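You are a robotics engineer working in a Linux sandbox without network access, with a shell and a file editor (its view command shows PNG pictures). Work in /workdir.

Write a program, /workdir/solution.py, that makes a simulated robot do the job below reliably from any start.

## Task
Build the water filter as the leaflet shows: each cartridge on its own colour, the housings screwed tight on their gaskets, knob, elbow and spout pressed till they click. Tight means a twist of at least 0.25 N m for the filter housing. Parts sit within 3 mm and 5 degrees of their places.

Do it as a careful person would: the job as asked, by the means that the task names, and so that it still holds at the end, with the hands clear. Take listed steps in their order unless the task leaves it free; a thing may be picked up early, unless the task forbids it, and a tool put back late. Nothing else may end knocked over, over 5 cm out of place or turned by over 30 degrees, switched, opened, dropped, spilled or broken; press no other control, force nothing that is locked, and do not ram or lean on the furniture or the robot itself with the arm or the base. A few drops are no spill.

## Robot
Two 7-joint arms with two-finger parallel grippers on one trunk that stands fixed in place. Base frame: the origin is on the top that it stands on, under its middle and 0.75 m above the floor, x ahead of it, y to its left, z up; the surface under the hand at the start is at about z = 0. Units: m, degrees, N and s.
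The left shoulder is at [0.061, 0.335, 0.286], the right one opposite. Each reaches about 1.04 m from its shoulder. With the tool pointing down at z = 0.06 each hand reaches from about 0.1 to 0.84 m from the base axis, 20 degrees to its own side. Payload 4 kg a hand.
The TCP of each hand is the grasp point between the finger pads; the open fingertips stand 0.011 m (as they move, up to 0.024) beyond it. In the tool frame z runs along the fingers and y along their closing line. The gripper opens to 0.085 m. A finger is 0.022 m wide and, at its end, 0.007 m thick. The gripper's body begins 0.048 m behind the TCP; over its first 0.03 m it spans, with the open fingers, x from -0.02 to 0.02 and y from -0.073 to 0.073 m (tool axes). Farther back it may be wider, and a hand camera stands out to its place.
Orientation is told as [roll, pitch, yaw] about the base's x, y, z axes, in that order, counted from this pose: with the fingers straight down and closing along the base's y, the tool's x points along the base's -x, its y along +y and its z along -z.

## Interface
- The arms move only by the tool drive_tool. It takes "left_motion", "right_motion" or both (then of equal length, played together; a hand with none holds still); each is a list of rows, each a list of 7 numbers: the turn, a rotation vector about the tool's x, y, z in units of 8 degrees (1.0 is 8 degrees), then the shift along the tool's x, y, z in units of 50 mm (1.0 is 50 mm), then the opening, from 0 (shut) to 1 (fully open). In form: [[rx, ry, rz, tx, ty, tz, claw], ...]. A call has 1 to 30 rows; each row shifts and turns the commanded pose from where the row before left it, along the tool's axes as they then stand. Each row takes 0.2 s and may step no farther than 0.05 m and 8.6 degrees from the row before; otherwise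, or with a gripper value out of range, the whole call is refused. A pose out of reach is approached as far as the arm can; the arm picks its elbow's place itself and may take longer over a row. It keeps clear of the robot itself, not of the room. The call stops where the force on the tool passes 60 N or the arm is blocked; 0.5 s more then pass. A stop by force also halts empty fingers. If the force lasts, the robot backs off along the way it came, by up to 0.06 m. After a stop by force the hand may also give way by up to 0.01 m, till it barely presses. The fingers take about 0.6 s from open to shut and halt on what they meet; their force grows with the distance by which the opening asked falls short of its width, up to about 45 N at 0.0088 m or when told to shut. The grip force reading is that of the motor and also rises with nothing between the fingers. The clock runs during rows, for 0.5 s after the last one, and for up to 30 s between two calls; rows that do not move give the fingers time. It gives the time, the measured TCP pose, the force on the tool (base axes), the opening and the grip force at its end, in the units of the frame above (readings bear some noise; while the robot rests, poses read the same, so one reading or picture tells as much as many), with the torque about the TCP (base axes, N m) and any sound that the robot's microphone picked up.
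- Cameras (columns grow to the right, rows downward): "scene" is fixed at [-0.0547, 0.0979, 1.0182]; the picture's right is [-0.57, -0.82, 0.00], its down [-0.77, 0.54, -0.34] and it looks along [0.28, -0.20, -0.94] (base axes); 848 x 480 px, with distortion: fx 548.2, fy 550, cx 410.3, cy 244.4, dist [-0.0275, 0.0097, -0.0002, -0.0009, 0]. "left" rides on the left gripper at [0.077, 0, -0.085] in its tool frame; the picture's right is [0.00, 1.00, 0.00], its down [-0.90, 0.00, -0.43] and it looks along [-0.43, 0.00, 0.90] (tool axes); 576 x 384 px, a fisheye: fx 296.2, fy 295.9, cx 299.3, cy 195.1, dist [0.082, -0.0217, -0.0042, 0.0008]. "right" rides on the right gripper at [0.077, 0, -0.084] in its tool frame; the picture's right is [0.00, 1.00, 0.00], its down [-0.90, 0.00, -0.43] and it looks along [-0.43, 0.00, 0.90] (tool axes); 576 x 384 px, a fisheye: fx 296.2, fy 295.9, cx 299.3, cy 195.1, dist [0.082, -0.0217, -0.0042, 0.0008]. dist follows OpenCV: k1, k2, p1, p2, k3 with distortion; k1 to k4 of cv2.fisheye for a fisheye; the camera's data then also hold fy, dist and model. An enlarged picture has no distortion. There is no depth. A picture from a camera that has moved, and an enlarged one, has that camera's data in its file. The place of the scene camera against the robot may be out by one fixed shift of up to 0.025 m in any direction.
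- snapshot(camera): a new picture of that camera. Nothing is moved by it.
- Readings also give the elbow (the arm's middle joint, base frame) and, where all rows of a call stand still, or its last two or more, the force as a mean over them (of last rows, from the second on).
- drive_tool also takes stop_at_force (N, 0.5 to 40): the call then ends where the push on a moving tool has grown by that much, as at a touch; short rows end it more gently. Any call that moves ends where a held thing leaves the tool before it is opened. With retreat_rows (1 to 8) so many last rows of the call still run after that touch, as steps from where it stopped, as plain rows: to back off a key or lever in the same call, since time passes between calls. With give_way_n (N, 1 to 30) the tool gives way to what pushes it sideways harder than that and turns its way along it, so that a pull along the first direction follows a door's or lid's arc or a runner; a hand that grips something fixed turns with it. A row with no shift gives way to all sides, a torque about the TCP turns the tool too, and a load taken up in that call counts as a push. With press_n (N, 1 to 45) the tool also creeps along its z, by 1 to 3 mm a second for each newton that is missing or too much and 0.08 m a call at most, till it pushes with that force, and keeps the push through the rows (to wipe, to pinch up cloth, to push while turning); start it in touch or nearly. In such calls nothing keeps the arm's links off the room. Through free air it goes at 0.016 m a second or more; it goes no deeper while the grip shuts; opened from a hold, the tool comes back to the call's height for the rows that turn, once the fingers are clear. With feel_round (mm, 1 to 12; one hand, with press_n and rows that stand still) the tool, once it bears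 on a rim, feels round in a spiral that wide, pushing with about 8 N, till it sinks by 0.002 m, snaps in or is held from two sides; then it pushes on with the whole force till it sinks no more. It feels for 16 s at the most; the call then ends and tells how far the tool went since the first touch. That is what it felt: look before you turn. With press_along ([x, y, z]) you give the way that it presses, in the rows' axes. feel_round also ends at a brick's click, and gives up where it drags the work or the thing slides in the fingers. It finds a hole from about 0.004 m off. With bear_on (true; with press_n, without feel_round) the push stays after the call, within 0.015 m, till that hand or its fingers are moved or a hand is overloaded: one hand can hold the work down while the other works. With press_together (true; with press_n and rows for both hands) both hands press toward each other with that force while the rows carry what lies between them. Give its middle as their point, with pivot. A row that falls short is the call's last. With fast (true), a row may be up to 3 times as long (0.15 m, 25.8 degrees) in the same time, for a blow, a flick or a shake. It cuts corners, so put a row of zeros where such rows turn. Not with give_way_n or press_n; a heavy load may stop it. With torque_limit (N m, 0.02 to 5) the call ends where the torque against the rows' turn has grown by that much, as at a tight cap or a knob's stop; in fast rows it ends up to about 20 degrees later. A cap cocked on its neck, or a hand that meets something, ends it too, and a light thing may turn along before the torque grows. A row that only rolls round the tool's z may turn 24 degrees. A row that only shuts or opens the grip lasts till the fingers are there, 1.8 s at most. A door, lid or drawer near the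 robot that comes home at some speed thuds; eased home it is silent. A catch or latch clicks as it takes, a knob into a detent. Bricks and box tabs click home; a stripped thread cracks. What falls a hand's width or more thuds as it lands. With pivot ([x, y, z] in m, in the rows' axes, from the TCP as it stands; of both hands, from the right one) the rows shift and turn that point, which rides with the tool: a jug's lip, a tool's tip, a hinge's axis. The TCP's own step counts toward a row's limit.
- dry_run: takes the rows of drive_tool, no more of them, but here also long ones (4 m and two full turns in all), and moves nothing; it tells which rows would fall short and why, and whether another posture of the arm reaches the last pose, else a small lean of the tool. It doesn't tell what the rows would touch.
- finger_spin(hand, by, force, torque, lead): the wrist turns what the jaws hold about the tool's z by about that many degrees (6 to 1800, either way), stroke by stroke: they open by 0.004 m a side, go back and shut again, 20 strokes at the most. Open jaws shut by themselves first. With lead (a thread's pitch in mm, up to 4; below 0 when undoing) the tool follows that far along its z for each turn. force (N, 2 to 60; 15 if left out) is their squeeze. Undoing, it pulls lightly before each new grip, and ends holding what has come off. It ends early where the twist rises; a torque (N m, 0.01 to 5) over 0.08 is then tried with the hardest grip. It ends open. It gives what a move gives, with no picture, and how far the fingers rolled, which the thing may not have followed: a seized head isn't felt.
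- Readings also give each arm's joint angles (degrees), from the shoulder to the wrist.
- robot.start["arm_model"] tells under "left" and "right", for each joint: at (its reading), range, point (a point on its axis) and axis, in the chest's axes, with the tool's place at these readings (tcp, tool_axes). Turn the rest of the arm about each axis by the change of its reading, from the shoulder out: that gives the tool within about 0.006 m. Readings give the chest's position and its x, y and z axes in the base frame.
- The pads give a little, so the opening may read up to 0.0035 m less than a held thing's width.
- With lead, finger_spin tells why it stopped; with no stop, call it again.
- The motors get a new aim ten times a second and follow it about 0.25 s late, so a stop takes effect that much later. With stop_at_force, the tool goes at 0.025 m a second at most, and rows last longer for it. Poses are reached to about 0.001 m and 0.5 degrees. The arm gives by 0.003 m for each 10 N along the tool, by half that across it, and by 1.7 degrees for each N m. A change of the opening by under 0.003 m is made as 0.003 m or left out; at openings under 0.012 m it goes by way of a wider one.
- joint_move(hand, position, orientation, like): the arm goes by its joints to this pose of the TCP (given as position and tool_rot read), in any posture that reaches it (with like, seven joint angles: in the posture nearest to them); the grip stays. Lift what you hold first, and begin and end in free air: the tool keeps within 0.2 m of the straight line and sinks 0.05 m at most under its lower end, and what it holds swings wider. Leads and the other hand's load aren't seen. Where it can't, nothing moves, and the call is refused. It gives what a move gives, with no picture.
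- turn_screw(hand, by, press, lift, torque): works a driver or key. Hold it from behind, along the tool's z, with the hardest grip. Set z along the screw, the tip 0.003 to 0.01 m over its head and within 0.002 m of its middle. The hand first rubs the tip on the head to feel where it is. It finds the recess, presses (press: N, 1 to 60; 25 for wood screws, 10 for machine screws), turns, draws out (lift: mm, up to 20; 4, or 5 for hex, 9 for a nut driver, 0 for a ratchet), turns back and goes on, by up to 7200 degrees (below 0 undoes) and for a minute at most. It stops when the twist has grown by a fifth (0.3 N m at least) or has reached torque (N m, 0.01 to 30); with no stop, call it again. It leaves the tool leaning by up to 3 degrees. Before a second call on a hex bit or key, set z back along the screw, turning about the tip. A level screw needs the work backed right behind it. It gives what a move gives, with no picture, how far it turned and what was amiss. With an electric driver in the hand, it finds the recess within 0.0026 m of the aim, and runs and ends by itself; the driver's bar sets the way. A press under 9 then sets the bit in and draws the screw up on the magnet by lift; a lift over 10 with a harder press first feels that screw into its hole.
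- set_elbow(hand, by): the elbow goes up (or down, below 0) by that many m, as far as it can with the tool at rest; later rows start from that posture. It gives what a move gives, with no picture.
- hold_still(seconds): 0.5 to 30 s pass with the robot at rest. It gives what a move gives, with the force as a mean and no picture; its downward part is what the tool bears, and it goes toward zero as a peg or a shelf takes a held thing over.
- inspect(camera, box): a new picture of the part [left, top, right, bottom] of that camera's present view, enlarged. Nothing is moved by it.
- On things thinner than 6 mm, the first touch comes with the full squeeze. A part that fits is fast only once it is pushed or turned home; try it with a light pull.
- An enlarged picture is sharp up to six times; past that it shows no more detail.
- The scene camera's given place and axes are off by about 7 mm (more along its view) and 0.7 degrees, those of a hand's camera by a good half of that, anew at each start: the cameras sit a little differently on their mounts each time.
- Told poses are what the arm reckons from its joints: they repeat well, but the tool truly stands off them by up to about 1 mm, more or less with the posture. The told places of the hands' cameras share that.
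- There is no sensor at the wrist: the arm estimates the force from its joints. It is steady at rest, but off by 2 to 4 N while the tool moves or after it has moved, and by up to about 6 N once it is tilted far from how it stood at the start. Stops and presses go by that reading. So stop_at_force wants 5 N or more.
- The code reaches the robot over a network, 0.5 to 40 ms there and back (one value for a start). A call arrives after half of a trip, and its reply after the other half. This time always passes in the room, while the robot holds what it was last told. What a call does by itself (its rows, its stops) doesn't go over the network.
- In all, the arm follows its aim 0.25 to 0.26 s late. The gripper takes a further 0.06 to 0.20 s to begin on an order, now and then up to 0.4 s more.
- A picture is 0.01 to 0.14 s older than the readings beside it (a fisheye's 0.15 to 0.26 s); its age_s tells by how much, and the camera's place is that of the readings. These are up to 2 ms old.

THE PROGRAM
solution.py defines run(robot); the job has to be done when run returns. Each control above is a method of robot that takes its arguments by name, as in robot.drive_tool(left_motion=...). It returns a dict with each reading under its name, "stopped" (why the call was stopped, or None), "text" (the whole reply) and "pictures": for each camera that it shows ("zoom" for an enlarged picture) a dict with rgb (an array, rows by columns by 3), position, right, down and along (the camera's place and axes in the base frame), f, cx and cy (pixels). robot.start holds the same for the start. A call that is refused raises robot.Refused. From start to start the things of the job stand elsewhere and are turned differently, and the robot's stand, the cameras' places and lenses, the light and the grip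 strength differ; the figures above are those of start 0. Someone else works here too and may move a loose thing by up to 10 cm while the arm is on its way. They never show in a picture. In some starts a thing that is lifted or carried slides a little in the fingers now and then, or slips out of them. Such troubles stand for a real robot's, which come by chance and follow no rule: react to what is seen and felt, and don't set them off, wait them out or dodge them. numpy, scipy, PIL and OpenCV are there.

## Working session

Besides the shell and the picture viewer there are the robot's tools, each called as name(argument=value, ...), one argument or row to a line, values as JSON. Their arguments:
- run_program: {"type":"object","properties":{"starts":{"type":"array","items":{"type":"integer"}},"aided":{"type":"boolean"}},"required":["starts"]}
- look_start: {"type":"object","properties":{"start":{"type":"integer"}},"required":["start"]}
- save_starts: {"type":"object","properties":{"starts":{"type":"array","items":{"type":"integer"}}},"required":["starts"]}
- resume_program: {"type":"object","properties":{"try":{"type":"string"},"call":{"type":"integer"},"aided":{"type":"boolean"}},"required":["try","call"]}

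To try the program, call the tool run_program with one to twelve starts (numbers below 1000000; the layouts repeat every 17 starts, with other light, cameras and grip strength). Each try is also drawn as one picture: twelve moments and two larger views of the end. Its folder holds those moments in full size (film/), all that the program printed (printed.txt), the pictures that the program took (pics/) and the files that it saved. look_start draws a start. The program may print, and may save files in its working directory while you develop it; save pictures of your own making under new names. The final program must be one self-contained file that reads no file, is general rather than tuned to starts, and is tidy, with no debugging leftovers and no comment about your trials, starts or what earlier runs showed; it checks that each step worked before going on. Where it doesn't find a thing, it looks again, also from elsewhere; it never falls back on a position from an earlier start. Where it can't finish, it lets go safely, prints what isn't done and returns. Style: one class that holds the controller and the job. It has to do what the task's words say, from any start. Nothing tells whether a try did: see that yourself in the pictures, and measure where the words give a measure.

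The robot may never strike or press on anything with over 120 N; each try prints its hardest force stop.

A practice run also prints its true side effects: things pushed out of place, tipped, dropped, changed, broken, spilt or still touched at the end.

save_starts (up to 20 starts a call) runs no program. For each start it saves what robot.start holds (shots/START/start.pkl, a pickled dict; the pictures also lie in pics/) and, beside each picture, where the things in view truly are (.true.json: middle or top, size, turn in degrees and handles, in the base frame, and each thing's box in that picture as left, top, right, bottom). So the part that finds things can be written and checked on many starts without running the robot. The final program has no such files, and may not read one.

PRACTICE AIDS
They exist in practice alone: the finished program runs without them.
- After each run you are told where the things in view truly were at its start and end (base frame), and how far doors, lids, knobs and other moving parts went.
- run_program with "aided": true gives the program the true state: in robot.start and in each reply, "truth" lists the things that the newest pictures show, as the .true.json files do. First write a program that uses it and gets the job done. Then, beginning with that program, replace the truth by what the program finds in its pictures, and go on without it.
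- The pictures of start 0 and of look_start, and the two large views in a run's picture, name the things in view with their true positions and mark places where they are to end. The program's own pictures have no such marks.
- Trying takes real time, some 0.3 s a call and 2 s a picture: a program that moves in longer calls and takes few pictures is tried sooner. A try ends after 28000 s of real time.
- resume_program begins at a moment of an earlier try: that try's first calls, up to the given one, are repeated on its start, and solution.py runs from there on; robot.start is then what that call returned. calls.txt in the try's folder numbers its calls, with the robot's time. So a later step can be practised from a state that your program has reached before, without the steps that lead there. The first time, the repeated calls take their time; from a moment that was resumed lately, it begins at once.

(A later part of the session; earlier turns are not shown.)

```bash
cd /workdir; cat src/e_job.py
```

```text
class FilterBuilder:
    """The controller and the job. A step that goes wrong raises RuntimeError and is tried afresh."""

    def __init__(self, robot):
        self.robot, self.state = robot, dict(robot.start)
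        chest = frame(self.state["chest position"], np.array(self.state["chest axes"]).T)
        self.arms = {hand: arm_layout(self.state["arm_model"][hand], chest) for hand in HANDS}
        self.lenses = {hand: self.state["pictures"][hand] for hand in HANDS}
        self.mounts = {hand: inv(self.tool(hand)) @ camera_pose(self.lenses[hand]) for hand in HANDS}
        self.openings = dict.fromkeys(HANDS, FULL_OPENING)
        self.things = [new_thing(COLUMN, shift(*arm.shoulder[:2])) for arm in self.arms.values()]
        self.ground = surroundings(0.38, -0.15)
        self.base, self.load, self.neck_colours = None, None, None
        self.failed_poses = []
        self.sounds = ""

    # ------------------------------------------------------------ moving

    def call(self, control, **arguments):
        try:
            self.state.update(getattr(self.robot, control)(**arguments))
        except self.robot.Refused as refusal:
            raise RuntimeError(f"{control} was refused: {refusal}")
        self.sounds += "".join(line for line in self.state["text"].splitlines() if line.startswith("heard"))
        if self.load:
            self.load.pose = self.tool(self.load.hand) @ self.load.grip

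    def tool(self, hand):
        axes = Rotation.from_euler("xyz", self.state[hand + "_tool_rot"], degrees=True).as_matrix()
        return frame(self.state[hand + "_position"], axes) @ DOWN

    def rows(self, hand, rows, **options):
        """Plays rows of six numbers at the present opening, and tells why they were stopped, if they were."""
        motion = [[*map(float, row), self.openings[hand] / FULL_OPENING] for row in rows]
        self.call("drive_tool", **{hand + "_motion": motion}, **options)
        return self.state["stopped"]

    def drive(self, hand, goal, step=0.025, **options):
        """Moves the tool on a straight line."""
        start = self.tool(hand)
        spin, way = rotation_between(start, goal), goal[:3, 3] - start[:3, 3]
        count = int(np.clip(np.ceil(max(norm(way) / step, norm(spin) / 6)), 1, 30))
        axes = (start @ turn(spin / count, np.arange(count)))[:, :3, :3]
        return self.rows(hand, [[*spin / count / 8, *way @ now / count / 0.05] for now in axes], **options)

    def settle(self, hand, goal, within=0.0005):
        """Goes to a pose that is near and free, and corrects what the arm falls short."""
        for _ in range(4):
            tool = self.tool(hand)
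            if distance(tool, goal) < within and norm(rotation_between(tool, goal)) < 800 * within:
                return
            if self.drive(hand, goal):
                raise RuntimeError(self.state["stopped"])
        if distance(self.tool(hand), goal) > within + 0.002:
            self.failed_poses.append(goal)
            raise RuntimeError(f"the {hand} hand falls short")

    def lower(self, hand, goal):
        """Goes down between things, ready to stop at a touch."""
        for _ in range(2):
            if not self.drive(hand, goal, step=0.005, stop_at_force=8):
                return
        if distance(self.tool(hand), goal) > 0.002:
            self.failed_poses.append(goal)
            raise RuntimeError(f"the {hand} hand met something")

    def rise(self, hand, height):
        self.drive(hand, shift(z=height) @ self.tool(hand), step=0.012)

    def set_fingers(self, hand, opening):
        if opening != self.openings[hand]:
            self.openings[hand] = opening
            self.rows(hand, np.zeros((3, 6)))

    def cross(self, hand, goal):
        """Goes up as far as needed, across by the joints, and down to the goal."""
        arm, start, heights = self.arms[hand], self.tool(hand), self.relief(self.load)[-1]
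        cloud = hand_cloud(self.state[hand + "_gripper_width"])
        if self.load and self.load.hand == hand:
            cloud = np.vstack([cloud, body(self.load.kind, self.load.grip)[::11]])

        def free(first, last):
            points = apply(arm_forward(arm, np.linspace(first, last, 60))[2], cloud)
            return (points[..., 2] > np.maximum(heights[cells(points)], TRAY_RIM + MARGINS[-1])).all()

        for level in np.arange(0.06, 0.52, 0.02):
            first = arm_inverse(arm, raised(start, level), posture(arm, start)[1])[0]
            last, room = arm_inverse(arm, raised(goal, level), posture(arm, goal)[1])
            if room > -5 and free(first, last):
                self.settle(hand, raised(start, level), 0.01)
                first = np.array(self.state[hand + "_joint angles"])
                if free(first, last):
                    break
        else:
            self.failed_poses.append(goal)
            raise RuntimeError(f"there is no free way for the {hand} hand")
        path = arm_forward(arm, np.linspace(first, last, 30))[2][:, :3, 3]
        bow = abs(path - np.linspace(path[0], path[-1], 30)).max()
        legs = 1 + int(max(bow / 0.12, (path[[0, -1], 2].min() - path[:, 2].min()) / 0.03))
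        for joints in np.linspace(first, last, legs + 1)[1:]:
            pose = arm_forward(arm, joints)[2]
            self.call("joint_move", hand=hand, position=pose[:3, 3].tolist(), like=joints.tolist(),
                      orientation=Rotation.from_matrix((pose @ DOWN)[:3, :3]).as_euler("xyz", degrees=True).tolist())
            if self.state["stopped"]:
                raise RuntimeError(self.state["stopped"])
        self.settle(hand, goal, 0.005)

    def park(self, hand):
        if distance(self.tool(hand), RESTS[hand]) > 0.02:
            self.cross(hand, RESTS[hand])

    def travel(self, hand, goal):
        self.park(HANDS[hand == "left"])
        self.cross(hand, goal)

    # ------------------------------------------------------------ planning

    def relief(self, handled=None, at=None):
        """Height maps of all but the handled thing, grown by each margin. The base's socket at a pose is left out."""
        heights = self.ground.copy()
        for thing in self.things:
            if thing is not handled:
                points = body(thing.kind, thing.pose)
                if at is not None and (thing is self.base or thing.seat is not None):
                    points = points[norm(points[:, :2] - at[:2, 3], axis=1) > 0.026]
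                np.maximum.at(heights, cells(points), points[:, 2])
        discs = (cv2.getStructuringElement(cv2.MORPH_ELLIPSE, (2 * round(margin / CELL) + 1,) * 2) for margin in MARGINS)
        return [cv2.dilate(heights, disc) + margin for disc, margin in zip(discs, MARGINS)]

    def strain(self, hand, tools, width, relief):
        """What it costs to come down on these tool poses; infinite if they are out of reach or blocked."""
        shape, tools = tools.shape[:-2], tools.reshape(-1, 4, 4)
        other, tilt = HANDS[hand == "left"], 180 - lean(tools)
        arm_line = np.linspace(self.arms[hand].shoulder, tools[:, :3, 3], 12)
        apart = np.minimum(norm((arm_line - self.arms[other].shoulder)[..., :2], axis=-1).min(0) - 0.15,
                           norm((arm_line - RESTS[other][:3, 3])[..., :2], axis=-1).min(0) - 0.2)
        cost = np.maximum(1 - apart / 0.08, 0) + (tilt / 40) ** 2 + 4 * abs(tools[:, 2, 1])
        cost[(apart < 0) | (tilt > 80) | (abs(tools[:, 2, 1]) > 0.55)] = np.inf
        cost[np.isfinite(cost)] += posture(self.arms[hand], tools[np.isfinite(cost)])[0]
        for failed in self.failed_poses:
            alike = (tools[:, :3, :3] * failed[:3, :3]).sum((1, 2)) > 2.9
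            cost += 3 * (alike & (norm(tools[:, :2, 3] - failed[:2, 3], axis=1) < 0.02))
        usable = np.isfinite(cost)
        points = apply(tools[usable], hand_cloud(width))
        under, lowest = cells(points), points[..., 2].min(-1)
        for heights, penalty in zip(relief, PENALTIES):
            cost[usable] += np.where((points[..., 2] < heights[under]).any(-1), penalty, 0)
        cost[usable] += np.where(lowest < -0.0015, np.inf, 150 * np.maximum(TRAY_RIM + 0.001 - lowest, 0))
        return cost.reshape(shape)

    def grasp_costs(self, thing, pose):
        """The strain of a thing's grasps at this pose, by hand, family, style and spin."""
        relief = self.relief(thing, pose)
        return np.array([[self.strain(hand, pose @ family.poses, family.width, relief) + family.cramp
                          for family in thing.kind.grasps] for hand in HANDS])

    def plan(self, thing, goal, spots=()):
        """The cheapest grasp that takes a thing to the goal, if given, and by way of one of the spots, if given."""
        kind, take = thing.kind, self.grasp_costs(thing, thing.pose)
        put = None if goal is None else self.grasp_costs(thing, goal).min(-1, keepdims=True)
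        ways = [(take + (np.inf if goal is None else put), None)]
        for rest in [UPRIGHT, *kind.rests[1:]][kind is SPOUT:]:
            for pose in rest_poses(kind, [rest], np.reshape(spots, (-1, 3)), np.inf):
                there = self.grasp_costs(thing, pose).min(-1, keepdims=True)
                ways.append((take + there + 4 + (lean(rest) > 45) + (0 if goal is None else (there + put).min()), pose))
        costs, stop = min(ways, key=lambda way: way[0].min())
        hand, family, style, spin = np.unravel_index(costs.argmin(), costs.shape)
        return Record(cost=costs.min(), thing=thing, stop=stop, hand=HANDS[hand], width=kind.grasps[family].width,
                      grasp=kind.grasps[family].poses[style, spin])

    def choose(self, things, goal):
        """A plan for one of the things: straight to the goal, with a regrasp, or first moving a neighbour away."""
        plan = min((self.plan(thing, goal) for thing in things), key=lambda plan: plan.cost)
        if plan.cost > 14:
            spots = self.bare_spots()
            plan = min((self.plan(thing, goal, spots) for thing in things), key=lambda plan: plan.cost)
            here = middle(plan.thing.kind, plan.thing.pose)
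            for other in sorted(self.loose(*PARTS), key=lambda other: norm(middle(other.kind, other.pose) - here))[1:4]:
                if np.isinf(plan.cost):
                    plan = self.plan(other, None, [spot for spot in spots if norm(spot - here) > 0.15])
        if np.isinf(plan.cost):
            raise RuntimeError("there is no way to bring it to its seat")
        return plan

    # ------------------------------------------------------------ looking

    def look(self, hand, centre, radius):
        """An enlarged picture of a ball round the centre, veiled by the hand's own fingers."""
        self.call("hold_still", seconds=0.5)
        tool, lens = self.tool(hand), self.lenses[hand]
        local = apply(inv(tool @ self.mounts[hand]), centre)
        angle = np.arccos(local[2] / norm(local))
        at = (lens["cx"], lens["cy"]) + lens["f"] * (angle + lens["dist"][0] * angle ** 3) * local[:2] / norm(local[:2])
        size = int(np.clip(2.1 * lens["f"] * radius / norm(local), 96, 340))
        corner = np.clip(at - size / 2, 0, np.array(lens["rgb"].shape[1::-1]) - size).astype(int)
        picture = self.robot.inspect(camera=hand, box=[*corner.tolist(), *(corner + size).tolist()])["pictures"]["zoom"]
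        view = make_view(picture, tool @ self.mounts[hand])
        view.tool = tool
        hide_behind(view, tool, gripper_pieces(self.state[hand + "_gripper_width"]))
        return view

    def veiled(self, view, subject=None):
        """The view, also veiled by all known things but its subject."""
        view = Record(**{**vars(view), "veil": view.veil.copy()})
        for thing in self.things:
            if thing is not subject:
                hide_behind(view, thing.pose, thing.kind.pieces)
        return view

    def overlook(self, hand, spot, bearing=0, away=0.44):
        """Brings the hand's camera over a spot, turned by a bearing if it can be, and takes a picture."""
        aside = np.array([0, 25, -25, 50, -50, 90, -90])[:, None]
        tools = turn(Z, heading(spot - self.arms[hand].shoulder) + 180 + bearing + aside) @ turn(
            Y, np.array([11, 0, 25, -12, 40])) @ DOWN
        tools[..., :3, 3] = spot - apply(tools, self.mounts[hand][:3, 3] + away * np.array([-0.29, 0, 0.957]))
        cost = self.strain(hand, tools, FULL_OPENING, self.relief(self.load)) + abs(aside) / 25 + np.arange(5) / 4
        if not np.isfinite(cost.min()):
            return None
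        self.travel(hand, tools.reshape(-1, 4, 4)[cost.argmin()])
        if not self.load:
            self.set_fingers(hand, FULL_OPENING)
        return self.look(hand, spot, 0.48 * away)

    def missing(self, kind):
        return kind.count - sum(thing.kind is kind for thing in self.things)

    def loose(self, *kinds):
        return [thing for kind in kinds for thing in self.things if thing.kind is kind and thing.seat is None]

    def bare_spots(self):
        """A few places where the pictures show nothing but table or tray."""
        spots, heights = [], self.relief()[-1]
        for station in STATIONS:
            view = self.overlook(nearer_hand(station), station)
            if view:
                places = lattice((0.14, -0.62, 0), (0.5, 0.3, 0), 0.01)
                room = sample(bare_room(view), pixels(view, places)[None])[0] * view.camera[2, 3] / view.f
                for place in places[np.argsort(-room)[:np.sum(room > 0.055)]]:
                    if heights[cells(place)] < 0 and all(norm(place - spot) > 0.12 for spot in spots):
                        spots.append(place)
            if len(spots) > 3:
                break
        return spots

    def detect(self, views, kind, rests):
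        """Adds the things of a kind that show in the newest view, resting in one of these ways."""
        places = lattice((-0.12, -0.8, 0.003), (0.62, 0.46, 0.003), kind.step)
        places = places[(abs(pixels(views[-1], places) / len(views[-1].veil) - 0.5) < 0.5).all(1)]
        if self.base:
            places = places[self.ground[cells(places)] < 0.04]
        for rest in rests:
            if not self.missing(kind):
                return
            shown = [self.veiled(view) for view in views]
            for score, pose in search(shown, kind, rest_poses(kind, [rest], places, kind.step), kind.step):
                if score > kind.sure and self.missing(kind) and not clashes(kind, pose, self.things):
                    self.things.append(new_thing(kind, pose))
                    core = apply(pose, np.outer(np.linspace(0.01, 0.06, 9), Z))
                    self.things[-1].colour = colour_at(shown[-1], core)

    def survey(self, near=None):
        """Looks for all missing parts: at first standing as usual, then also fallen over."""
        stations = STATIONS if near is None else [near * (1, 1, 0), *STATIONS[np.argsort(norm(STATIONS - near, axis=1))]]
        for bearing in (0, 70, -70):
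            views = []
< truncated lines 268-331 >
    def follow(self, thing, view, reach=0.01):
        """Measures a resting thing afresh, and tells whether it shows within reach of where it was."""
        kind, centre = thing.kind, shift(*middle(thing.kind, thing.pose))
        spins = np.array([0] if kind.round and lean(thing.pose) < 30 else [0] if thing is self.base else [0, -8, 8])
        poses = (shift(*lattice((-reach, -reach, 0), (reach, reach, 0), 0.002).T)[:, None]
                 @ centre @ turn(Z, spins) @ inv(centre) @ thing.pose)
        sigma = (0.003, 0.003, 0.001, 0.15, 0.15, 2) if thing is self.base else (0.003, 0.003, 0.002, 2, 2, 5)
        score, pose = best_fit(self.veiled(view, thing), kind.wires, poses, sigma)
        if score < SHOWS:
            return False
        thing.pose = pose
        self.move_base(self.base.pose)
        return True

    def follow_load(self, view):
        """Measures how the held thing sits in the fingers; it may have slid down or swung between them."""
        thing, view = self.load, self.veiled(view, self.load)
        view.camera, down = self.mounts[thing.hand], -view.tool[2, :3]
        poses = (shift(*np.outer(down, np.arange(-0.002, 0.021, 0.002)))[:, None]
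                 @ turn(Y, np.arange(-12, 13, 2)) @ thing.grip)
        score, grip = best_fit(view, thing.kind.wires, poses, (0.001, 0.0005, 0.002, 1, 3, 1))
        if score < SHOWS:
            raise RuntimeError(f"the {thing.kind.name} doesn't show in the hand")
        thing.grip, thing.pose = grip, view.tool @ grip

    def forget(self, thing):
        self.things = [other for other in self.things if other is not thing]
        self.last_seen = middle(thing.kind, thing.pose)

    def examine(self, thing, hand, seat):
        """Looks at the base and at a part that was let go over a seat."""
        kind = thing.kind
        view = self.look(hand, middle(kind, thing.pose), 0.075)
        self.follow(self.base, view, 0.004)
        heights = np.arange(kind.home, kind.mouth + 0.004, 0.002)
        poses = shift(z=heights - (inv(self.base.pose) @ thing.pose)[2, 3]) @ thing.pose
        score, pose = best_fit(self.veiled(view, thing), kind.wires, poses, (0.001, 0.001, 0.002, 3, 3, 3))
        if score < SHOWS:
            self.forget(thing)
            raise RuntimeError(f"the {kind.name} doesn't show on its seat")
        thing.pose = pose

    # ------------------------------------------------------------ handling

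    def holds(self, hand, width):
        return -0.004 < self.state[hand + "_gripper_width"] - width < 0.003

    def straddle(self, thing, hand, grasp, width):
        """Brings the open fingers down round a thing, looking at it before and after."""
        kind = thing.kind
        points = body(kind, thing.pose)
        lift = shift(z=points[:, 2].max() + 0.015 - apply(thing.pose @ grasp, hand_cloud(width))[:, 2].min())
        radius = 0.02 + norm(points - middle(kind, thing.pose), axis=1).max()
        self.travel(hand, lift @ thing.pose @ grasp)
        self.set_fingers(hand, width + FINGER_ROOM)
        for above, reach in ((True, 0.012), (False, 0.004)):
            if not self.follow(thing, self.look(hand, middle(kind, thing.pose), radius), reach):
                self.forget(thing)
                raise RuntimeError(f"the {kind.name} isn't where it was")
            self.settle(hand, (lift if above else UPRIGHT) @ thing.pose @ grasp)
            if above:
                self.lower(hand, thing.pose @ grasp)

    def pick(self, plan):
        thing, hand, kind = plan.thing, plan.hand, plan.thing.kind
        self.straddle(thing, hand, plan.grasp, plan.width)
        self.set_fingers(hand, 0)
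        if not self.holds(hand, plan.width):
            self.failed_poses.append(self.tool(hand))
            self.set_fingers(hand, plan.width + FINGER_ROOM)
            raise RuntimeError("the fingers missed it")
        grip = inv(self.tool(hand)) @ thing.pose
        thing.grip = shift(y=-apply(grip, plan.grasp[:3, 3])[1]) @ grip
        thing.hand, thing.width, thing.origin, self.load = hand, plan.width, thing.pose, thing
        if self.drive(hand, shift(z=0.03) @ self.tool(hand), step=0.005, stop_at_force=20):
            self.release()
            raise RuntimeError("it doesn't come up")
        if kind.snaps and lean(thing.origin) < 10 and thing.origin[2, 3] < 0.01:
            self.things.append(new_thing(HOLDER, thing.origin))

    def release(self):
        thing, self.load = self.load, None
        self.set_fingers(thing.hand, thing.width + FINGER_ROOM)

    def carry(self, goal):
        """Carries the held thing to a pose, spun as suits the arm if it is round, and returns that spin."""
        thing = self.load
        spins = turn(Z, np.arange(0, 360, 5) if thing.kind.round else np.zeros(1))
        cost = self.strain(thing.hand, goal @ spins @ inv(thing.grip), thing.width, self.relief(thing, goal))
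        if not np.isfinite(cost.min()):
            raise RuntimeError(f"the {thing.kind.name} can't be put there as it is held")
        return spins[cost.argmin()]

    def set_down(self, pose):
        """Puts the held thing down on the table or a tray."""
        thing, hand = self.load, self.load.hand
        self.travel(hand, shift(z=0.04) @ pose @ inv(thing.grip))
        self.follow_load(self.look(hand, middle(thing.kind, thing.pose), 0.075))
        self.settle(hand, shift(z=0.03) @ pose @ inv(thing.grip))
        self.drive(hand, shift(z=-0.004) @ pose @ inv(thing.grip), step=0.002, stop_at_force=6)
        self.release()

    def offset(self, thing, seat):
        """A thing's pose as seen from a seat."""
        return inv(self.base.pose @ seat) @ thing.pose

    def insert(self, seat):
        """Lines the held part up over its seat, lets it in and, if it snaps, presses it home."""
        thing, hand, kind = self.load, self.load.hand, self.load.kind
        spin = self.carry(self.base.pose @ seat @ shift(z=kind.mouth if kind is GASKET else kind.home))

        def tool_at(height):
            return self.base.pose @ seat @ shift(z=height) @ spin @ inv(thing.grip)

        self.travel(hand, tool_at(kind.hover))
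        for height, radius in ((kind.hover, 0.11), (kind.mouth + 0.007, 0.07)):
            if height < kind.hover:
                self.lower(hand, tool_at(height))
            view = self.look(hand, apply(self.base.pose @ seat, (DECK + middle(kind, thing.pose)[2]) / 2 * Z), radius)
            self.follow_load(view)
            if not self.follow(self.base, view, 0.006):
                self.find_base(hand, self.base.pose[:3, 3])
                raise RuntimeError("the base has moved")
            self.settle(hand, tool_at(height), 0.0003 if height < kind.hover else 0.001)
        self.sounds = ""
        depth = kind.mouth - 0.001 if kind is GASKET else THREAD_START if kind is HOUSING else kind.home
        self.drive(hand, tool_at(depth - 0.001), step=0.001, stop_at_force=7)
        if kind is not GASKET and self.offset(thing, seat)[2, 3] > kind.mouth - 0.0022:
            self.rows(hand, np.zeros((2, 6)), press_n=10, feel_round=4, press_along=(-self.tool(hand)[2, :3]).tolist())
            if self.offset(thing, seat)[2, 3] > kind.mouth - 0.0022:
                raise RuntimeError(f"the {kind.name} doesn't go in")
        if kind.snaps:
            thing.fast = self.press(hand, tool_at(kind.home - 0.002)[2, 3])
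        self.release()
        self.rise(hand, 0.03)
        self.examine(thing, hand, seat)

    def press(self, hand, floor):
        """Pushes straight down, harder and harder, till something clicks; then takes the push off again."""
        def push():
            return self.state[hand + "_contact_force"][2]

        for _ in range(25):
            if "snap" in self.sounds or "click" in self.sounds or push() > 50 or self.tool(hand)[2, 3] < floor:
                break
            if self.drive(hand, shift(z=-0.0015) @ self.tool(hand), step=0.001):
                break
        for _ in range(4):
            if push() > 7:
                self.rise(hand, push() / 3500)
        return "snap" in self.sounds or "click" in self.sounds

    def push_home(self, thing, seat):
        """Presses on a part's top with the shut fingertips."""
        kind = thing.kind
        tips = shift(z=kind.top) @ turn(Z, ROUND) @ turn(Y, np.array([[0], [-12], [12]])) @ DOWN @ shift(z=-fingertip(0))
        relief = self.relief(thing, thing.pose)
        cost = np.array([self.strain(hand, thing.pose @ tips, 0, relief) for hand in HANDS])
        hand, style, spin = np.unravel_index(cost.argmin(), cost.shape)
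        hand, tip = HANDS[hand], tips[style, spin]
        self.travel(hand, shift(z=0.02) @ thing.pose @ tip)
        self.set_fingers(hand, 0)
        self.examine(thing, hand, seat)
        self.settle(hand, shift(z=0.008) @ thing.pose @ tip)
        self.sounds = ""
        self.drive(hand, shift(z=-0.003) @ thing.pose @ tip, step=0.001, stop_at_force=7)
        thing.fast = self.press(hand, self.tool(hand)[2, 3] - 0.02)
        self.rise(hand, 0.03)
        self.set_fingers(hand, 0.05)
        self.examine(thing, hand, seat)

    def tighten(self, thing, seat):
        """Screws a housing down from above, stroke by stroke, till it resists twice."""
        relief, strokes = self.relief(thing, thing.pose), []
        thing.pose = frame(thing.pose[:3, 3], self.base.pose[:3, :3])
        width = HOUSING.grasps[0].width
        grips = grasps(width, [0.074], [0], ROUND).poses[0]
        for hand in HANDS:
            rolls = arm_inverse(self.arms[hand], thing.pose @ grips)[0][:, 6] * self.arms[hand].sense[6]
            usable = (self.strain(hand, thing.pose @ grips, width, relief) < 4) & (abs(rolls) < 130)
            order = np.argsort(rolls)
            for good, run in groupby(order, key=usable.__getitem__):
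                run = list(run)
                if good:
                    strokes.append((10 * (len(run) - 1) + (hand == thing.hand), hand, run[0]))
        if not strokes or max(strokes)[0] < 40:
            raise RuntimeError("there is no room to turn the housing")
        sweep, hand, first = max(strokes)
        self.straddle(thing, hand, grips[first], width)
        start, turned, stops = self.tool(hand), 0, 0
        while stops < 2 and turned < 2000:
            self.set_fingers(hand, 0)
            if not self.holds(hand, width):
                raise RuntimeError("the fingers missed the housing")
            before, pace = self.state[hand + "_joint angles"][6], 1.5 if stops else 10
            stopped = self.rows(hand, [[0, 0, pace / 8, 0, 0, 0]] * (sweep // 10), press_n=8, torque_limit=0.4)
            angle = abs(self.state[hand + "_joint angles"][6] - before)
            stops = 0 if not stopped else stops + 1 if angle < 12 else 1
            turned += angle
            self.set_fingers(hand, width + 0.01)
            if stops < 2:
                count = 1 + int(angle / 20)
                self.rows(hand, [[0, 0, -angle / count / 8, 0, 0, 0]] * count)
                self.settle(hand, shift(z=-min(turned / 360 * PITCH, THREAD_START - HOUSING.home)) @ start)
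        thing.fast = stops == 2
        self.rise(hand, 0.03)
        self.examine(thing, hand, seat)

    # ------------------------------------------------------------ the job

    def entered(self, thing, seat):
        """Whether a part is in its socket, if perhaps not all the way."""
        pose = self.offset(thing, seat)
        return norm(pose[:2, 3]) < 0.003 and pose[2, 3] < thing.kind.mouth - 0.001 and lean(pose) < 12

    def seated(self, thing, seat):
        pose, kind = self.offset(thing, seat), thing.kind
        return (norm(pose[:2, 3]) < 0.0025 and abs(pose[2, 3] - kind.home) < 0.0025 and lean(pose) < 4.5
                and (kind.round or abs(heading(pose[:, 0])) < 4.5)
                and (thing.fast or not (kind.snaps or kind is HOUSING)))

    def candidates(self, kind, seat):
        """The loose parts that may go on a seat: for a cartridge, the one whose colour matches the neck's."""
        loose = self.loose(kind)
        if kind is not CARTRIDGE:
            return loose
        first = [neck is seat for neck in NECKS].index(True)
        return min(permutations(loose), key=lambda order: sum(
            norm(thing.colour - colour) for thing, colour in zip(order, self.neck_colours[first:])))[:1]

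    def attempt(self, kind, seat):
        """One go at fitting a part, from whatever state the last one left."""
        if not self.load and any(map(self.missing, PARTS)):
            self.survey(self.last_seen)
        thing = self.load or next((t for t in self.candidates(kind, seat) if self.entered(t, seat)), None)
        if not thing:
            goal = self.base.pose @ seat @ shift(z=kind.mouth if kind is GASKET else kind.home)
            plan = self.choose(self.candidates(kind, seat), goal)
            thing = plan.thing
            self.pick(plan)
            if plan.stop is not None:
                self.set_down(plan.stop @ self.carry(plan.stop))
                return False
        if self.load:
            self.insert(seat)
        if self.entered(thing, seat) and not thing.fast:
            if kind is HOUSING:
                self.tighten(thing, seat)
            elif kind.snaps:
                self.push_home(thing, seat)
        if not self.seated(thing, seat):
            raise RuntimeError(f"the {kind.name} doesn't sit right")
        thing.seat = inv(self.base.pose) @ thing.pose
        wires = self.base.kind.wires
        if kind is not GASKET:
            covered = norm(wires[:, :2] - seat[:2, 3], axis=1) < (0.026 if kind is HOUSING else 0.02)
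            self.base.kind = Record(**{**vars(BASE), "wires": wires[~covered], "contrasts": [], "sure": 0.3})
        return True

    def install(self, kind, seat):
        for tries in range(8):
            try:
                if self.attempt(kind, seat):
                    return
            except RuntimeError as trouble:
                print(f"{kind.name}: {trouble}")
                if self.load and not self.holds(self.load.hand, self.load.width):
                    self.forget(self.load)
                    self.release()
        raise RuntimeError(f"the {kind.name} couldn't be fitted")

    def prepare(self):
        self.last_seen = None
        for hand in HANDS:
            self.park(HANDS[hand == "left"])
            self.calibrate(hand)

    def build(self):
        steps = [(ELBOW, INLET), (KNOB, STEM), *((kind, neck) for kind in (GASKET, CARTRIDGE) for neck in NECKS),
                 *((HOUSING, NECKS[index]) for index in (1, 0, 2)), (SPOUT, OUTLET)]
        try:
            self.prepare()
            while steps:
                self.install(*steps[0])
                steps.pop(0)
        except RuntimeError as trouble:
            print(f"Stopped, as {trouble}. Not done:", ", ".join(kind.name for kind, _ in steps))
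        for hand in HANDS:
            self.park(hand)


def run(robot):
    FilterBuilder(robot).build()
```

```bash
cd /workdir; sed -n 262,335p src/e_job.py; cat src/d_space.py; cat src/c_parts.py
```

```text
    def survey(self, near=None):
        """Looks for all missing parts: at first standing as usual, then also fallen over."""
        stations = STATIONS if near is None else [near * (1, 1, 0), *STATIONS[np.argsort(norm(STATIONS - near, axis=1))]]
        for bearing in (0, 70, -70):
            views = []
            for spot in stations:
                if not any(map(self.missing, PARTS)):
                    return
                view = self.overlook(nearer_hand(spot), spot, bearing)
                if view:
                    views.append(view)
                    for kind in PARTS:
                        self.detect(views, kind, kind.rests if bearing or near is not None else kind.rests[:kind.usual])
        if any(map(self.missing, PARTS)):
            raise RuntimeError("not found: " + ", ".join(kind.name for kind in PARTS if self.missing(kind)))

    def find_base(self, hand, near):
        """Looks for the base, with whatever is on it, and returns the view that shows it."""
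        kind = self.base.kind if self.base else BASE
        for step in ((0, 0, 0), (0, -0.12, 0), (0, 0.14, 0), (0.08, 0, 0), (0, 0.3, 0)):
            view = self.overlook(hand, near + step)
            if view:
                if self.load and self.load.hand == hand:
                    hide_behind(view, self.load.pose, self.load.kind.pieces)
                places = (near + step) * (1, 1, 0) + lattice((-0.16, -0.16, 0), (0.16, 0.16, 0), kind.step)
                for score, pose in search([view], kind, rest_poses(kind, kind.rests, places, kind.step), kind.step)[:1]:
                    if score > kind.sure:
                        if not self.base:
                            self.base = new_thing(kind, pose)
                            self.things.append(self.base)
                        self.move_base(pose)
                        return view
        raise RuntimeError("the base isn't found")

    def move_base(self, pose):
        self.base.pose = pose
        for thing in self.things:
            if thing.seat is not None:
                thing.pose = pose @ thing.seat

    def calibrate(self, hand):
        """Finds how the hand's camera really sits, from its own fingers and from views all round the base."""
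        self.set_fingers(hand, FULL_OPENING)
        sights = [(self.look(hand, apply(self.tool(hand), pad[:, :3].mean(0)), 0.026), pad) for pad in FINGERS]
        for view, _ in sights:
            view.veil[3:-3, 3:-3] = 9
        tools = self.tool(hand) @ shift(*lattice([-0.012] * 3, [0.012] * 3, 0.001).T)
        seen = tools[sum(match([view], pad[::2], tools, 0.0012) for view, pad in sights).argmax()]
        self.mounts[hand] = mount = inv(seen) @ self.tool(hand) @ self.mounts[hand]
        views = [self.find_base(hand, self.base.pose[:3, 3] if self.base else np.array([0.34, -0.14, 0]))]
        self.ground = surroundings(body(BASE, self.base.pose)[:, 0].max() + 0.012, self.base.pose[1, 3])
        views += filter(None, (self.overlook(hand, middle(BASE, self.base.pose), way, 0.34) for way in (110, -110)))

        def place(unknowns):
            to_camera, base = inv(moved(mount, unknowns[:6])), moved(self.base.pose, unknowns[6:12])
            return 2 * [to_camera] + [to_camera @ inv(shift(*error) @ view.tool) @ base
                                      for view, error in zip(views, unknowns[12:].reshape(-1, 3))]

        sigma = [*[0.003] * 3, *[0.008] * 3, 0.005, 0.005, 0.0007, 0.002, 0.002, 0.02, *[0.0003] * 3 * len(views)]
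        spans = np.geomspace([0.001] * 2 + [0.008] * len(views), [0.0004] * 2 + [0.0007] * len(views), 11)
        unknowns = adjust(sights + [(view, BASE.wires) for view in views], place, sigma, spans)
        self.mounts[hand] = moved(mount, unknowns[:6])
        self.move_base(moved(self.base.pose, unknowns[6:12]))
        for view in views:
            view.camera = view.tool @ self.mounts[hand]
        if min(match([view], BASE.wires, self.base.pose, 0.002)[0] for view in views[1:]) < 0.3:
            raise RuntimeError(f"the {hand} camera's views of the base don't agree")
        self.neck_colours = [colour_at(views[-1], placed(self.base.pose @ neck, ring(0.031, 0.01))[:, :3])
                             for neck in NECKS]

    def follow(self, thing, view, reach=0.01):
        """Measures a resting thing afresh, and tells whether it shows within reach of where it was."""
        kind, centre = thing.kind, shift(*middle(thing.kind, thing.pose))


# ---------------------------------------------------------------- the work space

CELL, GRID_CORNER, GRID_SIZE = 0.002, np.array([-0.5, -1.1]), (700, 900)
MARGINS, PENALTIES = (0.003, 0.006, 0.012, 0.03), (np.inf, 3, 1, 0.2)
TRAY_RIM, FINGER_ROOM = 0.012, 0.014
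RESTS = {"left": shift(0.46, 0.42, 0.42) @ turn(Z, 190) @ DOWN, "right": shift(0.0, -0.63, 0.38) @ turn(Z, 80) @ DOWN}
STATIONS = np.array([(0.30, -0.40, 0), (0.24, -0.58, 0), (0.28, 0.17, 0), (0.08, -0.58, 0), (0.34, -0.14, 0),
                     (0.45, -0.5, 0), (0.2, 0.0, 0)])


def cells(points):
    index = np.clip((points[..., :2] - GRID_CORNER) / CELL + 0.5, 0, np.subtract(GRID_SIZE, 1)).astype(int)
    return index[..., 0], index[..., 1]


def surroundings(front, middle_y):
    """A height map of what is kept off: the camera pole, the wall, and the leaflet that leans back from x = front."""
    x, y = np.indices(GRID_SIZE) * CELL + GRID_CORNER[:, None, None]
    heights = np.where((x > front) & (abs(y - middle_y) < 0.31), 1.4 * (x - front), -1)
    heights[(x > 0.67) | (np.hypot(x, y) < 0.05)] = 1
    return heights.astype(np.float32)


def hand_cloud(width):
    """Points all over a hand, with its fingers both on a thing of this width and off it."""
    return np.vstack(gripper_pieces(min(width + FINGER_ROOM, FULL_OPENING)) + gripper_pieces(width)[:8])


def nearer_hand(place):
    return "left" if place[1] > -0.25 else "right"


# ---------------------------------------------------------------- the parts and the gripper
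# A part's frame has its origin under its foot and z along its axis. Nose and nozzle point along y.

NECKS = [shift(x, -0.028) for x in (-0.088, 0.0, 0.088)]
INLET, STEM, OUTLET = shift(-0.110, 0.042), shift(0.044, 0.042), shift(0.110, 0.042)
DECK, RIM = 0.030, 0.046
THREAD_START, PITCH = 0.042, 0.003
FULL_OPENING = 0.085


def lattice(low, high, step=0.003):
    axes = [np.linspace(a, b, 1 + int(np.ceil(abs(b - a) / step))) for a, b in zip(low, high)]
    return np.stack(np.meshgrid(*axes), -1).reshape(-1, 3)


def rod(radius, low, high, step=0.003):
    points = lattice((-radius, -radius, low), (radius, radius, high), step)
    points[:, :2] *= radius / np.maximum(norm(points[:, :2], axis=1, keepdims=True), radius)
    return points


def gripper_pieces(opening):
    """The hand as convex clouds of points, in the tool frame: four for each finger, then its body."""
    inner, tip = opening / 2, fingertip(opening)
    swing = np.degrees(np.arctan2(inner - 0.0049, tip + 0.0325))
    knuckle = apply(shift(y=0.0306, z=-0.083) @ turn(X, 41.2 - swing), (0, 0.0315, -0.0041))
    link = np.linspace(knuckle, (0, inner + 0.0257, tip - 0.051), 6)[:, None]
    finger = [lattice((-0.011, inner, tip - 0.005), (0.011, inner + 0.007, tip), 0.008),
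              lattice((-0.011, inner, tip - 0.038), (0.011, inner + 0.013, tip - 0.005), 0.012),
              lattice((-0.018, inner + 0.006, tip - 0.055), (0.018, inner + 0.026, tip - 0.042), 0.014),
              (link + lattice((-0.014, -0.007, 0), (0.014, 0.007, 0.005), 0.014)).reshape(-1, 3)]
    body = [lattice((-0.021, -0.045, -0.095), (0.021, 0.045, -0.049), 0.012),
            lattice((0.035, -0.018, -0.125), (0.103, 0.018, -0.08), 0.015),
            lattice((0.04, -0.05, -0.19), (0.095, 0.05, -0.135), 0.03),
            rod(0.04, -0.15, -0.08, 0.018), rod(0.05, -0.33, -0.15, 0.03)]
    return finger + [piece * [1, -1, 1] for piece in finger] + body


def grasps(width, lows, pitches, spins, offset=0.0):
    """Tool poses in a part's frame, a row of spins for each style. The pads end at the height low.

    A round part may be put down in another spin than it was taken in; for others each spin is a style of its own.
    """
    poses = np.array([shift(y=offset, z=low + 0.008 * np.cos(tilt) + 0.011 * abs(np.sin(tilt))) @ turn(Z, spins)
                      @ turn(Y, np.degrees(tilt)) @ DOWN @ shift(z=0.008 - fingertip(width))
                      for low in lows for tilt in np.radians(pitches)])
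    return Record(width=width, poses=poses if spins is ROUND else poses.reshape(-1, 1, 4, 4))


def finger_wires():
    """The edges of the fully open finger pads that a hand's own camera sees."""
    lines = [((0.011, 0.049, -0.025), (0.011, 0.049, 0.006)), ((0.011, 0.0439, -0.025), (0.011, 0.0439, 0.006)),
             ((-0.011, 0.0425, -0.02), (-0.011, 0.0425, 0.006)), ((-0.006, 0.0425, 0.0111), (0.006, 0.0425, 0.0111)),
             ((0.011, 0.0444, -0.0264), (0.011, 0.0485, -0.0264)), ((0.0098, 0.044, 0.00926), (0.0098, 0.048, 0.00926))]
    pad = np.vstack([edge(a, b, X, X, 12) for a, b in lines])
    return [placed(np.diag([1, -1, 1, 1]), pad), pad]


def base_wires():
    necks = [placed(neck, ring(0.045, 0.0186, out=-1), ring(0.0462, 0.0233, count=12), ring(0.0488, 0.0051, count=8))
             for neck in NECKS]
    return np.vstack([*necks, rectangle(0.136, 0.061, 0.026, count=20, rounding=0.004),
                      placed(INLET, ring(0.046, 0.0118, count=16)), placed(STEM, ring(0.043, 0.0103, count=8)),
                      placed(OUTLET, ring(0.0485, 0.013, count=8), ring(0.0467, 0.0073, count=8))])


def elbow_wires():
    corner = edge((0.007, 0.007, 0.022), (0.007, 0.007, 0.036), X, Y, 6, 0.002)
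    nose = placed(shift(z=0.029) @ turn(X, -90), tube((0, 0, 0.010), (0, 0, 0.021), 0.0073, 6),
                  ring(0.0216, 0.0073, count=16), ring(0.0256, 0.005, count=12))
    return np.vstack([nose, *(placed(turn(Z, 90 * k), corner) for k in range(4)),
                      rectangle(0.007, 0.007, 0.036, 1, 6, 0.002), rectangle(0.007, 0.007, 0.022, -1, 6, 0.002)])


def spout_wires():
    bends = apply(shift(y=0.025, z=0.110) @ turn(X, np.arange(0, -181, -30)), (0, -0.025, 0))
    return np.vstack([tube((0, 0, 0.022), (0, 0, 0.047), 0.0095, 6), ring(0.0485, 0.0095, count=16),
                      tube((0, 0, 0.052), bends[0], 0.0044, 12),
                      *(tube(a, b, 0.0044, 3) for a, b in zip(bends, bends[1:]))])


def housing_wires():
    return np.vstack([ring(0, 0.028, up=-1), ring(0, 0.0245, -1, 0), ring(0.016, 0.028, up=0),
                      tube((0, 0, 0.002), (0, 0, 0.072), 0.0277, 10), ring(0.0961, 0.0243, rounding=0.0034)])


def lying(height, *turns):
    return [shift(z=height) @ turn(axis, angle) for axis, angle in turns]


ROUND, ACROSS = np.arange(0, 360, 10), np.array([90, 270])
UPRIGHT = shift()
LIGHT, DARK, RED, BLUE = (0.3, 0.4, 0.3), (-0.3, -0.4, -0.3), (1, -1, 0), (-1, 0, 1)
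FINGERS = finger_wires()
BASE = Record(
    name="base", count=1, round=False, wires=base_wires(), rests=[UPRIGHT], usual=1, step=0.008, sure=0.4,
    contrasts=[contrast(DARK, 0.4, *((placed(neck, ring(0.04, 0.009, count=2)), placed(neck, ring(DECK, 0.04, count=2)))
                                     for neck in NECKS)),
               contrast(BLUE, 0.3, [placed(INLET, ring(RIM, r, count=4)) for r in (0.0095, 0.022)])],
    pieces=[lattice((-0.14, -0.065, 0), (0.14, 0.065, DECK)), apply(STEM, rod(0.0105, DECK, 0.056)),
            *(apply(neck, rod(0.024, DECK, 0.05)) for neck in NECKS),
            *(apply(port, rod(0.0135, DECK, 0.05)) for port in (INLET, OUTLET))])
ELBOW = Record(
    name="elbow", count=1, round=False, wires=elbow_wires(), usual=1, step=0.004, sure=0.33,
    rests=[UPRIGHT, *lying(0.009, (Y, 90), (Y, -90), (X, 90)), *lying(0.038, (Y, 180))],
    contrasts=[contrast(BLUE, 0.3, [tube((0, -0.005, 0.029), (0, 0.019, 0.029), r, 2) for r in (0.003, 0.018)])],
    pieces=[rod(0.007, 0, 0.02), lattice((-0.009, -0.009, 0.02), (0.009, 0.026, 0.038))],
    grasps=[grasps(0.018, [0.021], np.arange(-54, 55, 3), ACROSS),
            grasps(0.0346, [0.021], np.arange(-54, 55, 3), ACROSS - 90, offset=0.0083)],
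    hover=0.075, mouth=RIM, home=DECK, top=0.038, snaps=True)
KNOB = Record(
    name="knob", count=1, round=True, rests=[UPRIGHT, *lying(0.013, (Y, 90))], usual=1, step=0.004, sure=0.4,
    wires=np.vstack([ring(0.0205, 0.0119, rounding=0.001), ring(0, 0.013, up=-1),
                     tube((0, 0, 0.002), (0, 0, 0.018), 0.013, 5)]),
    contrasts=[contrast(DARK, 0.3, [ring(0.011, r, 0, 0, 6) for r in (0.007, 0.024)])],
    pieces=[rod(0.013, 0, 0.022)],
    grasps=[grasps(0.026, [0.008], np.arange(-54, 55, 6), ROUND)],
    hover=0.085, mouth=0.056, home=0.042, top=0.022, snaps=True)
GASKET = Record(
    name="gasket", count=3, round=True, rests=[shift(z=0.008), UPRIGHT], usual=1, step=0.004, sure=0.3,
    wires=np.vstack([ring(0.0015 + up * 0.0013, 0.0264 + out * 0.0019, up, out, 36, 0.0002)
                     for up in (1, -1) for out in (1, -1)]),
    contrasts=[contrast(RED, 0.25, [ring(0.002, r, 0, 0, 8) for r in (0.0264, 0.035)])],
    pieces=[rod(0.0285, 0, 0.003)],
    grasps=[Record(width=0.0065, poses=turn(Z, ROUND[None]) @ shift(y=0.0252, z=0.0006 + fingertip(0.0065)) @ DOWN)],
    hover=0.08, mouth=RIM, home=DECK, snaps=False)
CARTRIDGE = Record(
    name="cartridge", count=3, round=True, rests=[UPRIGHT, *lying(0.0175, (Y, 90))], usual=1, step=0.004, sure=0.45,
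    wires=np.vstack([ring(0.085, 0.0175), ring(0.085, 0.0055, out=0, count=12), ring(0, 0.0175, up=-1),
                     tube((0, 0, 0.002), (0, 0, 0.083), 0.0175)]),
    contrasts=[], pieces=[rod(0.0175, 0, 0.05), rod(0.0175, 0.05, 0.085)],
    grasps=[grasps(0.035, [0.052], np.arange(-136, 137, 8), ROUND)],
    hover=0.08, mouth=0.049, home=DECK, snaps=False)
HOUSING = Record(
    name="housing", count=3, round=True, rests=[UPRIGHT, *lying(0.028, (Y, 90))], usual=2, step=0.005, sure=0.3,
    wires=housing_wires(),
    contrasts=[contrast(LIGHT, 0.2, [ring(0.1, r, out=0, count=8) for r in (0.019, 0.036)], leans=(0, 45)),
               contrast(LIGHT, 0.2, [ring(z, 0.028, 0, count=9) for z in (0.009, 0.03)], leans=(45, 180)),
               contrast(BLUE, 0.1, [tube((0, 0, 0.015), (0, 0, 0.07), r, 3) for r in (0.017, 0.038)], leans=(45, 180))],
    pieces=[rod(0.028, 0, 0.06), rod(0.028, 0.06, 0.1)],
    grasps=[grasps(0.0553, [0.07, 0.052, 0.03], np.arange(-136, 137, 8), ROUND)],
    hover=0.135, mouth=RIM, home=0.033, snaps=False)
SPOUT = Record(
    name="spout", count=1, round=False, wires=spout_wires(), contrasts=[], usual=1, step=0.005, sure=0.28,
    rests=[turn(X, -3), *lying(0.0095, (Y, 92.5), (Y, -92.5))],
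    pieces=[rod(0.0095, 0, 0.049), rod(0.0045, 0.049, 0.11), lattice((-0.0045, -0.0045, 0.11), (0.0045, 0.0545, 0.14))],
    grasps=[grasps(0.009, [0.072], np.arange(-48, 49, 3), ACROSS, offset=0.004)],
    hover=0.08, mouth=0.049, home=DECK, top=0.1394, snaps=True)
PARTS = (HOUSING, GASKET, CARTRIDGE, KNOB, ELBOW, SPOUT)
HOLDER = Record(pieces=[rod(0.013, 0, 0.017)])
COLUMN = Record(pieces=[rod(0.052, z, z + 0.04, 0.004) for z in np.arange(0, 0.35, 0.04)])


def body(kind, pose):
    return apply(pose, np.vstack(kind.pieces))


def middle(kind, pose):
    corners = np.vstack([(piece.min(0), piece.max(0)) for piece in kind.pieces])
    return apply(pose, (corners.min(0) + corners.max(0)) / 2)


def clashes(kind, pose, things):
    """Whether the part would reach well into one of the things."""
    core = apply(pose, np.vstack([(piece[::7] + piece.mean(0)) / 2 for piece in kind.pieces]))
    return any(cKDTree(core).query(body(thing.kind, thing.pose), distance_upper_bound=0.003)[0].min() < 0.003
               for thing in things if norm(middle(thing.kind, thing.pose) - middle(kind, pose)) < 0.25)


def rest_poses(kind, rests, places, step):
    """The part in each of these ways of resting, with its middle over each place and turned all ways."""
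    poses = []
    for rest in rests:
        centred = shift(*-middle(kind, rest)[:2]) @ rest
        size = norm(apply(centred, kind.wires[:, :3])[:, :2], axis=1).max()
        count = 1 if kind.round and lean(rest) % 180 == 0 else 8 + int(4.5 * size / step)
        poses.append(shift(*places.T)[:, None] @ (turn(Z, np.arange(count) * 360 / count) @ centred))
    return np.concatenate([batch.reshape(-1, 4, 4) for batch in poses])


def bar_cramped_grasps(kind):
    """Gives an infinite cost to the styles in which the palm would meet the part itself."""
    for family in kind.grasps:
        points = apply(inv(family.poses[:, 0]), np.vstack(kind.pieces))
        cramped = ((abs(points[..., 0]) < 0.024) & (points[..., 2] < -0.045)).any(-1)
        family.cramp = np.where(cramped, np.inf, 0)[:, None]


for part in PARTS:
    bar_cramped_grasps(part)


def new_thing(kind, pose):
    """A thing on the table. Its grip is its pose in the hand that holds it, its seat its pose on the base."""
    return Record(kind=kind, pose=pose, origin=pose, hand=None, width=None, grip=None, seat=None, colour=None,
                  fast=False)
```

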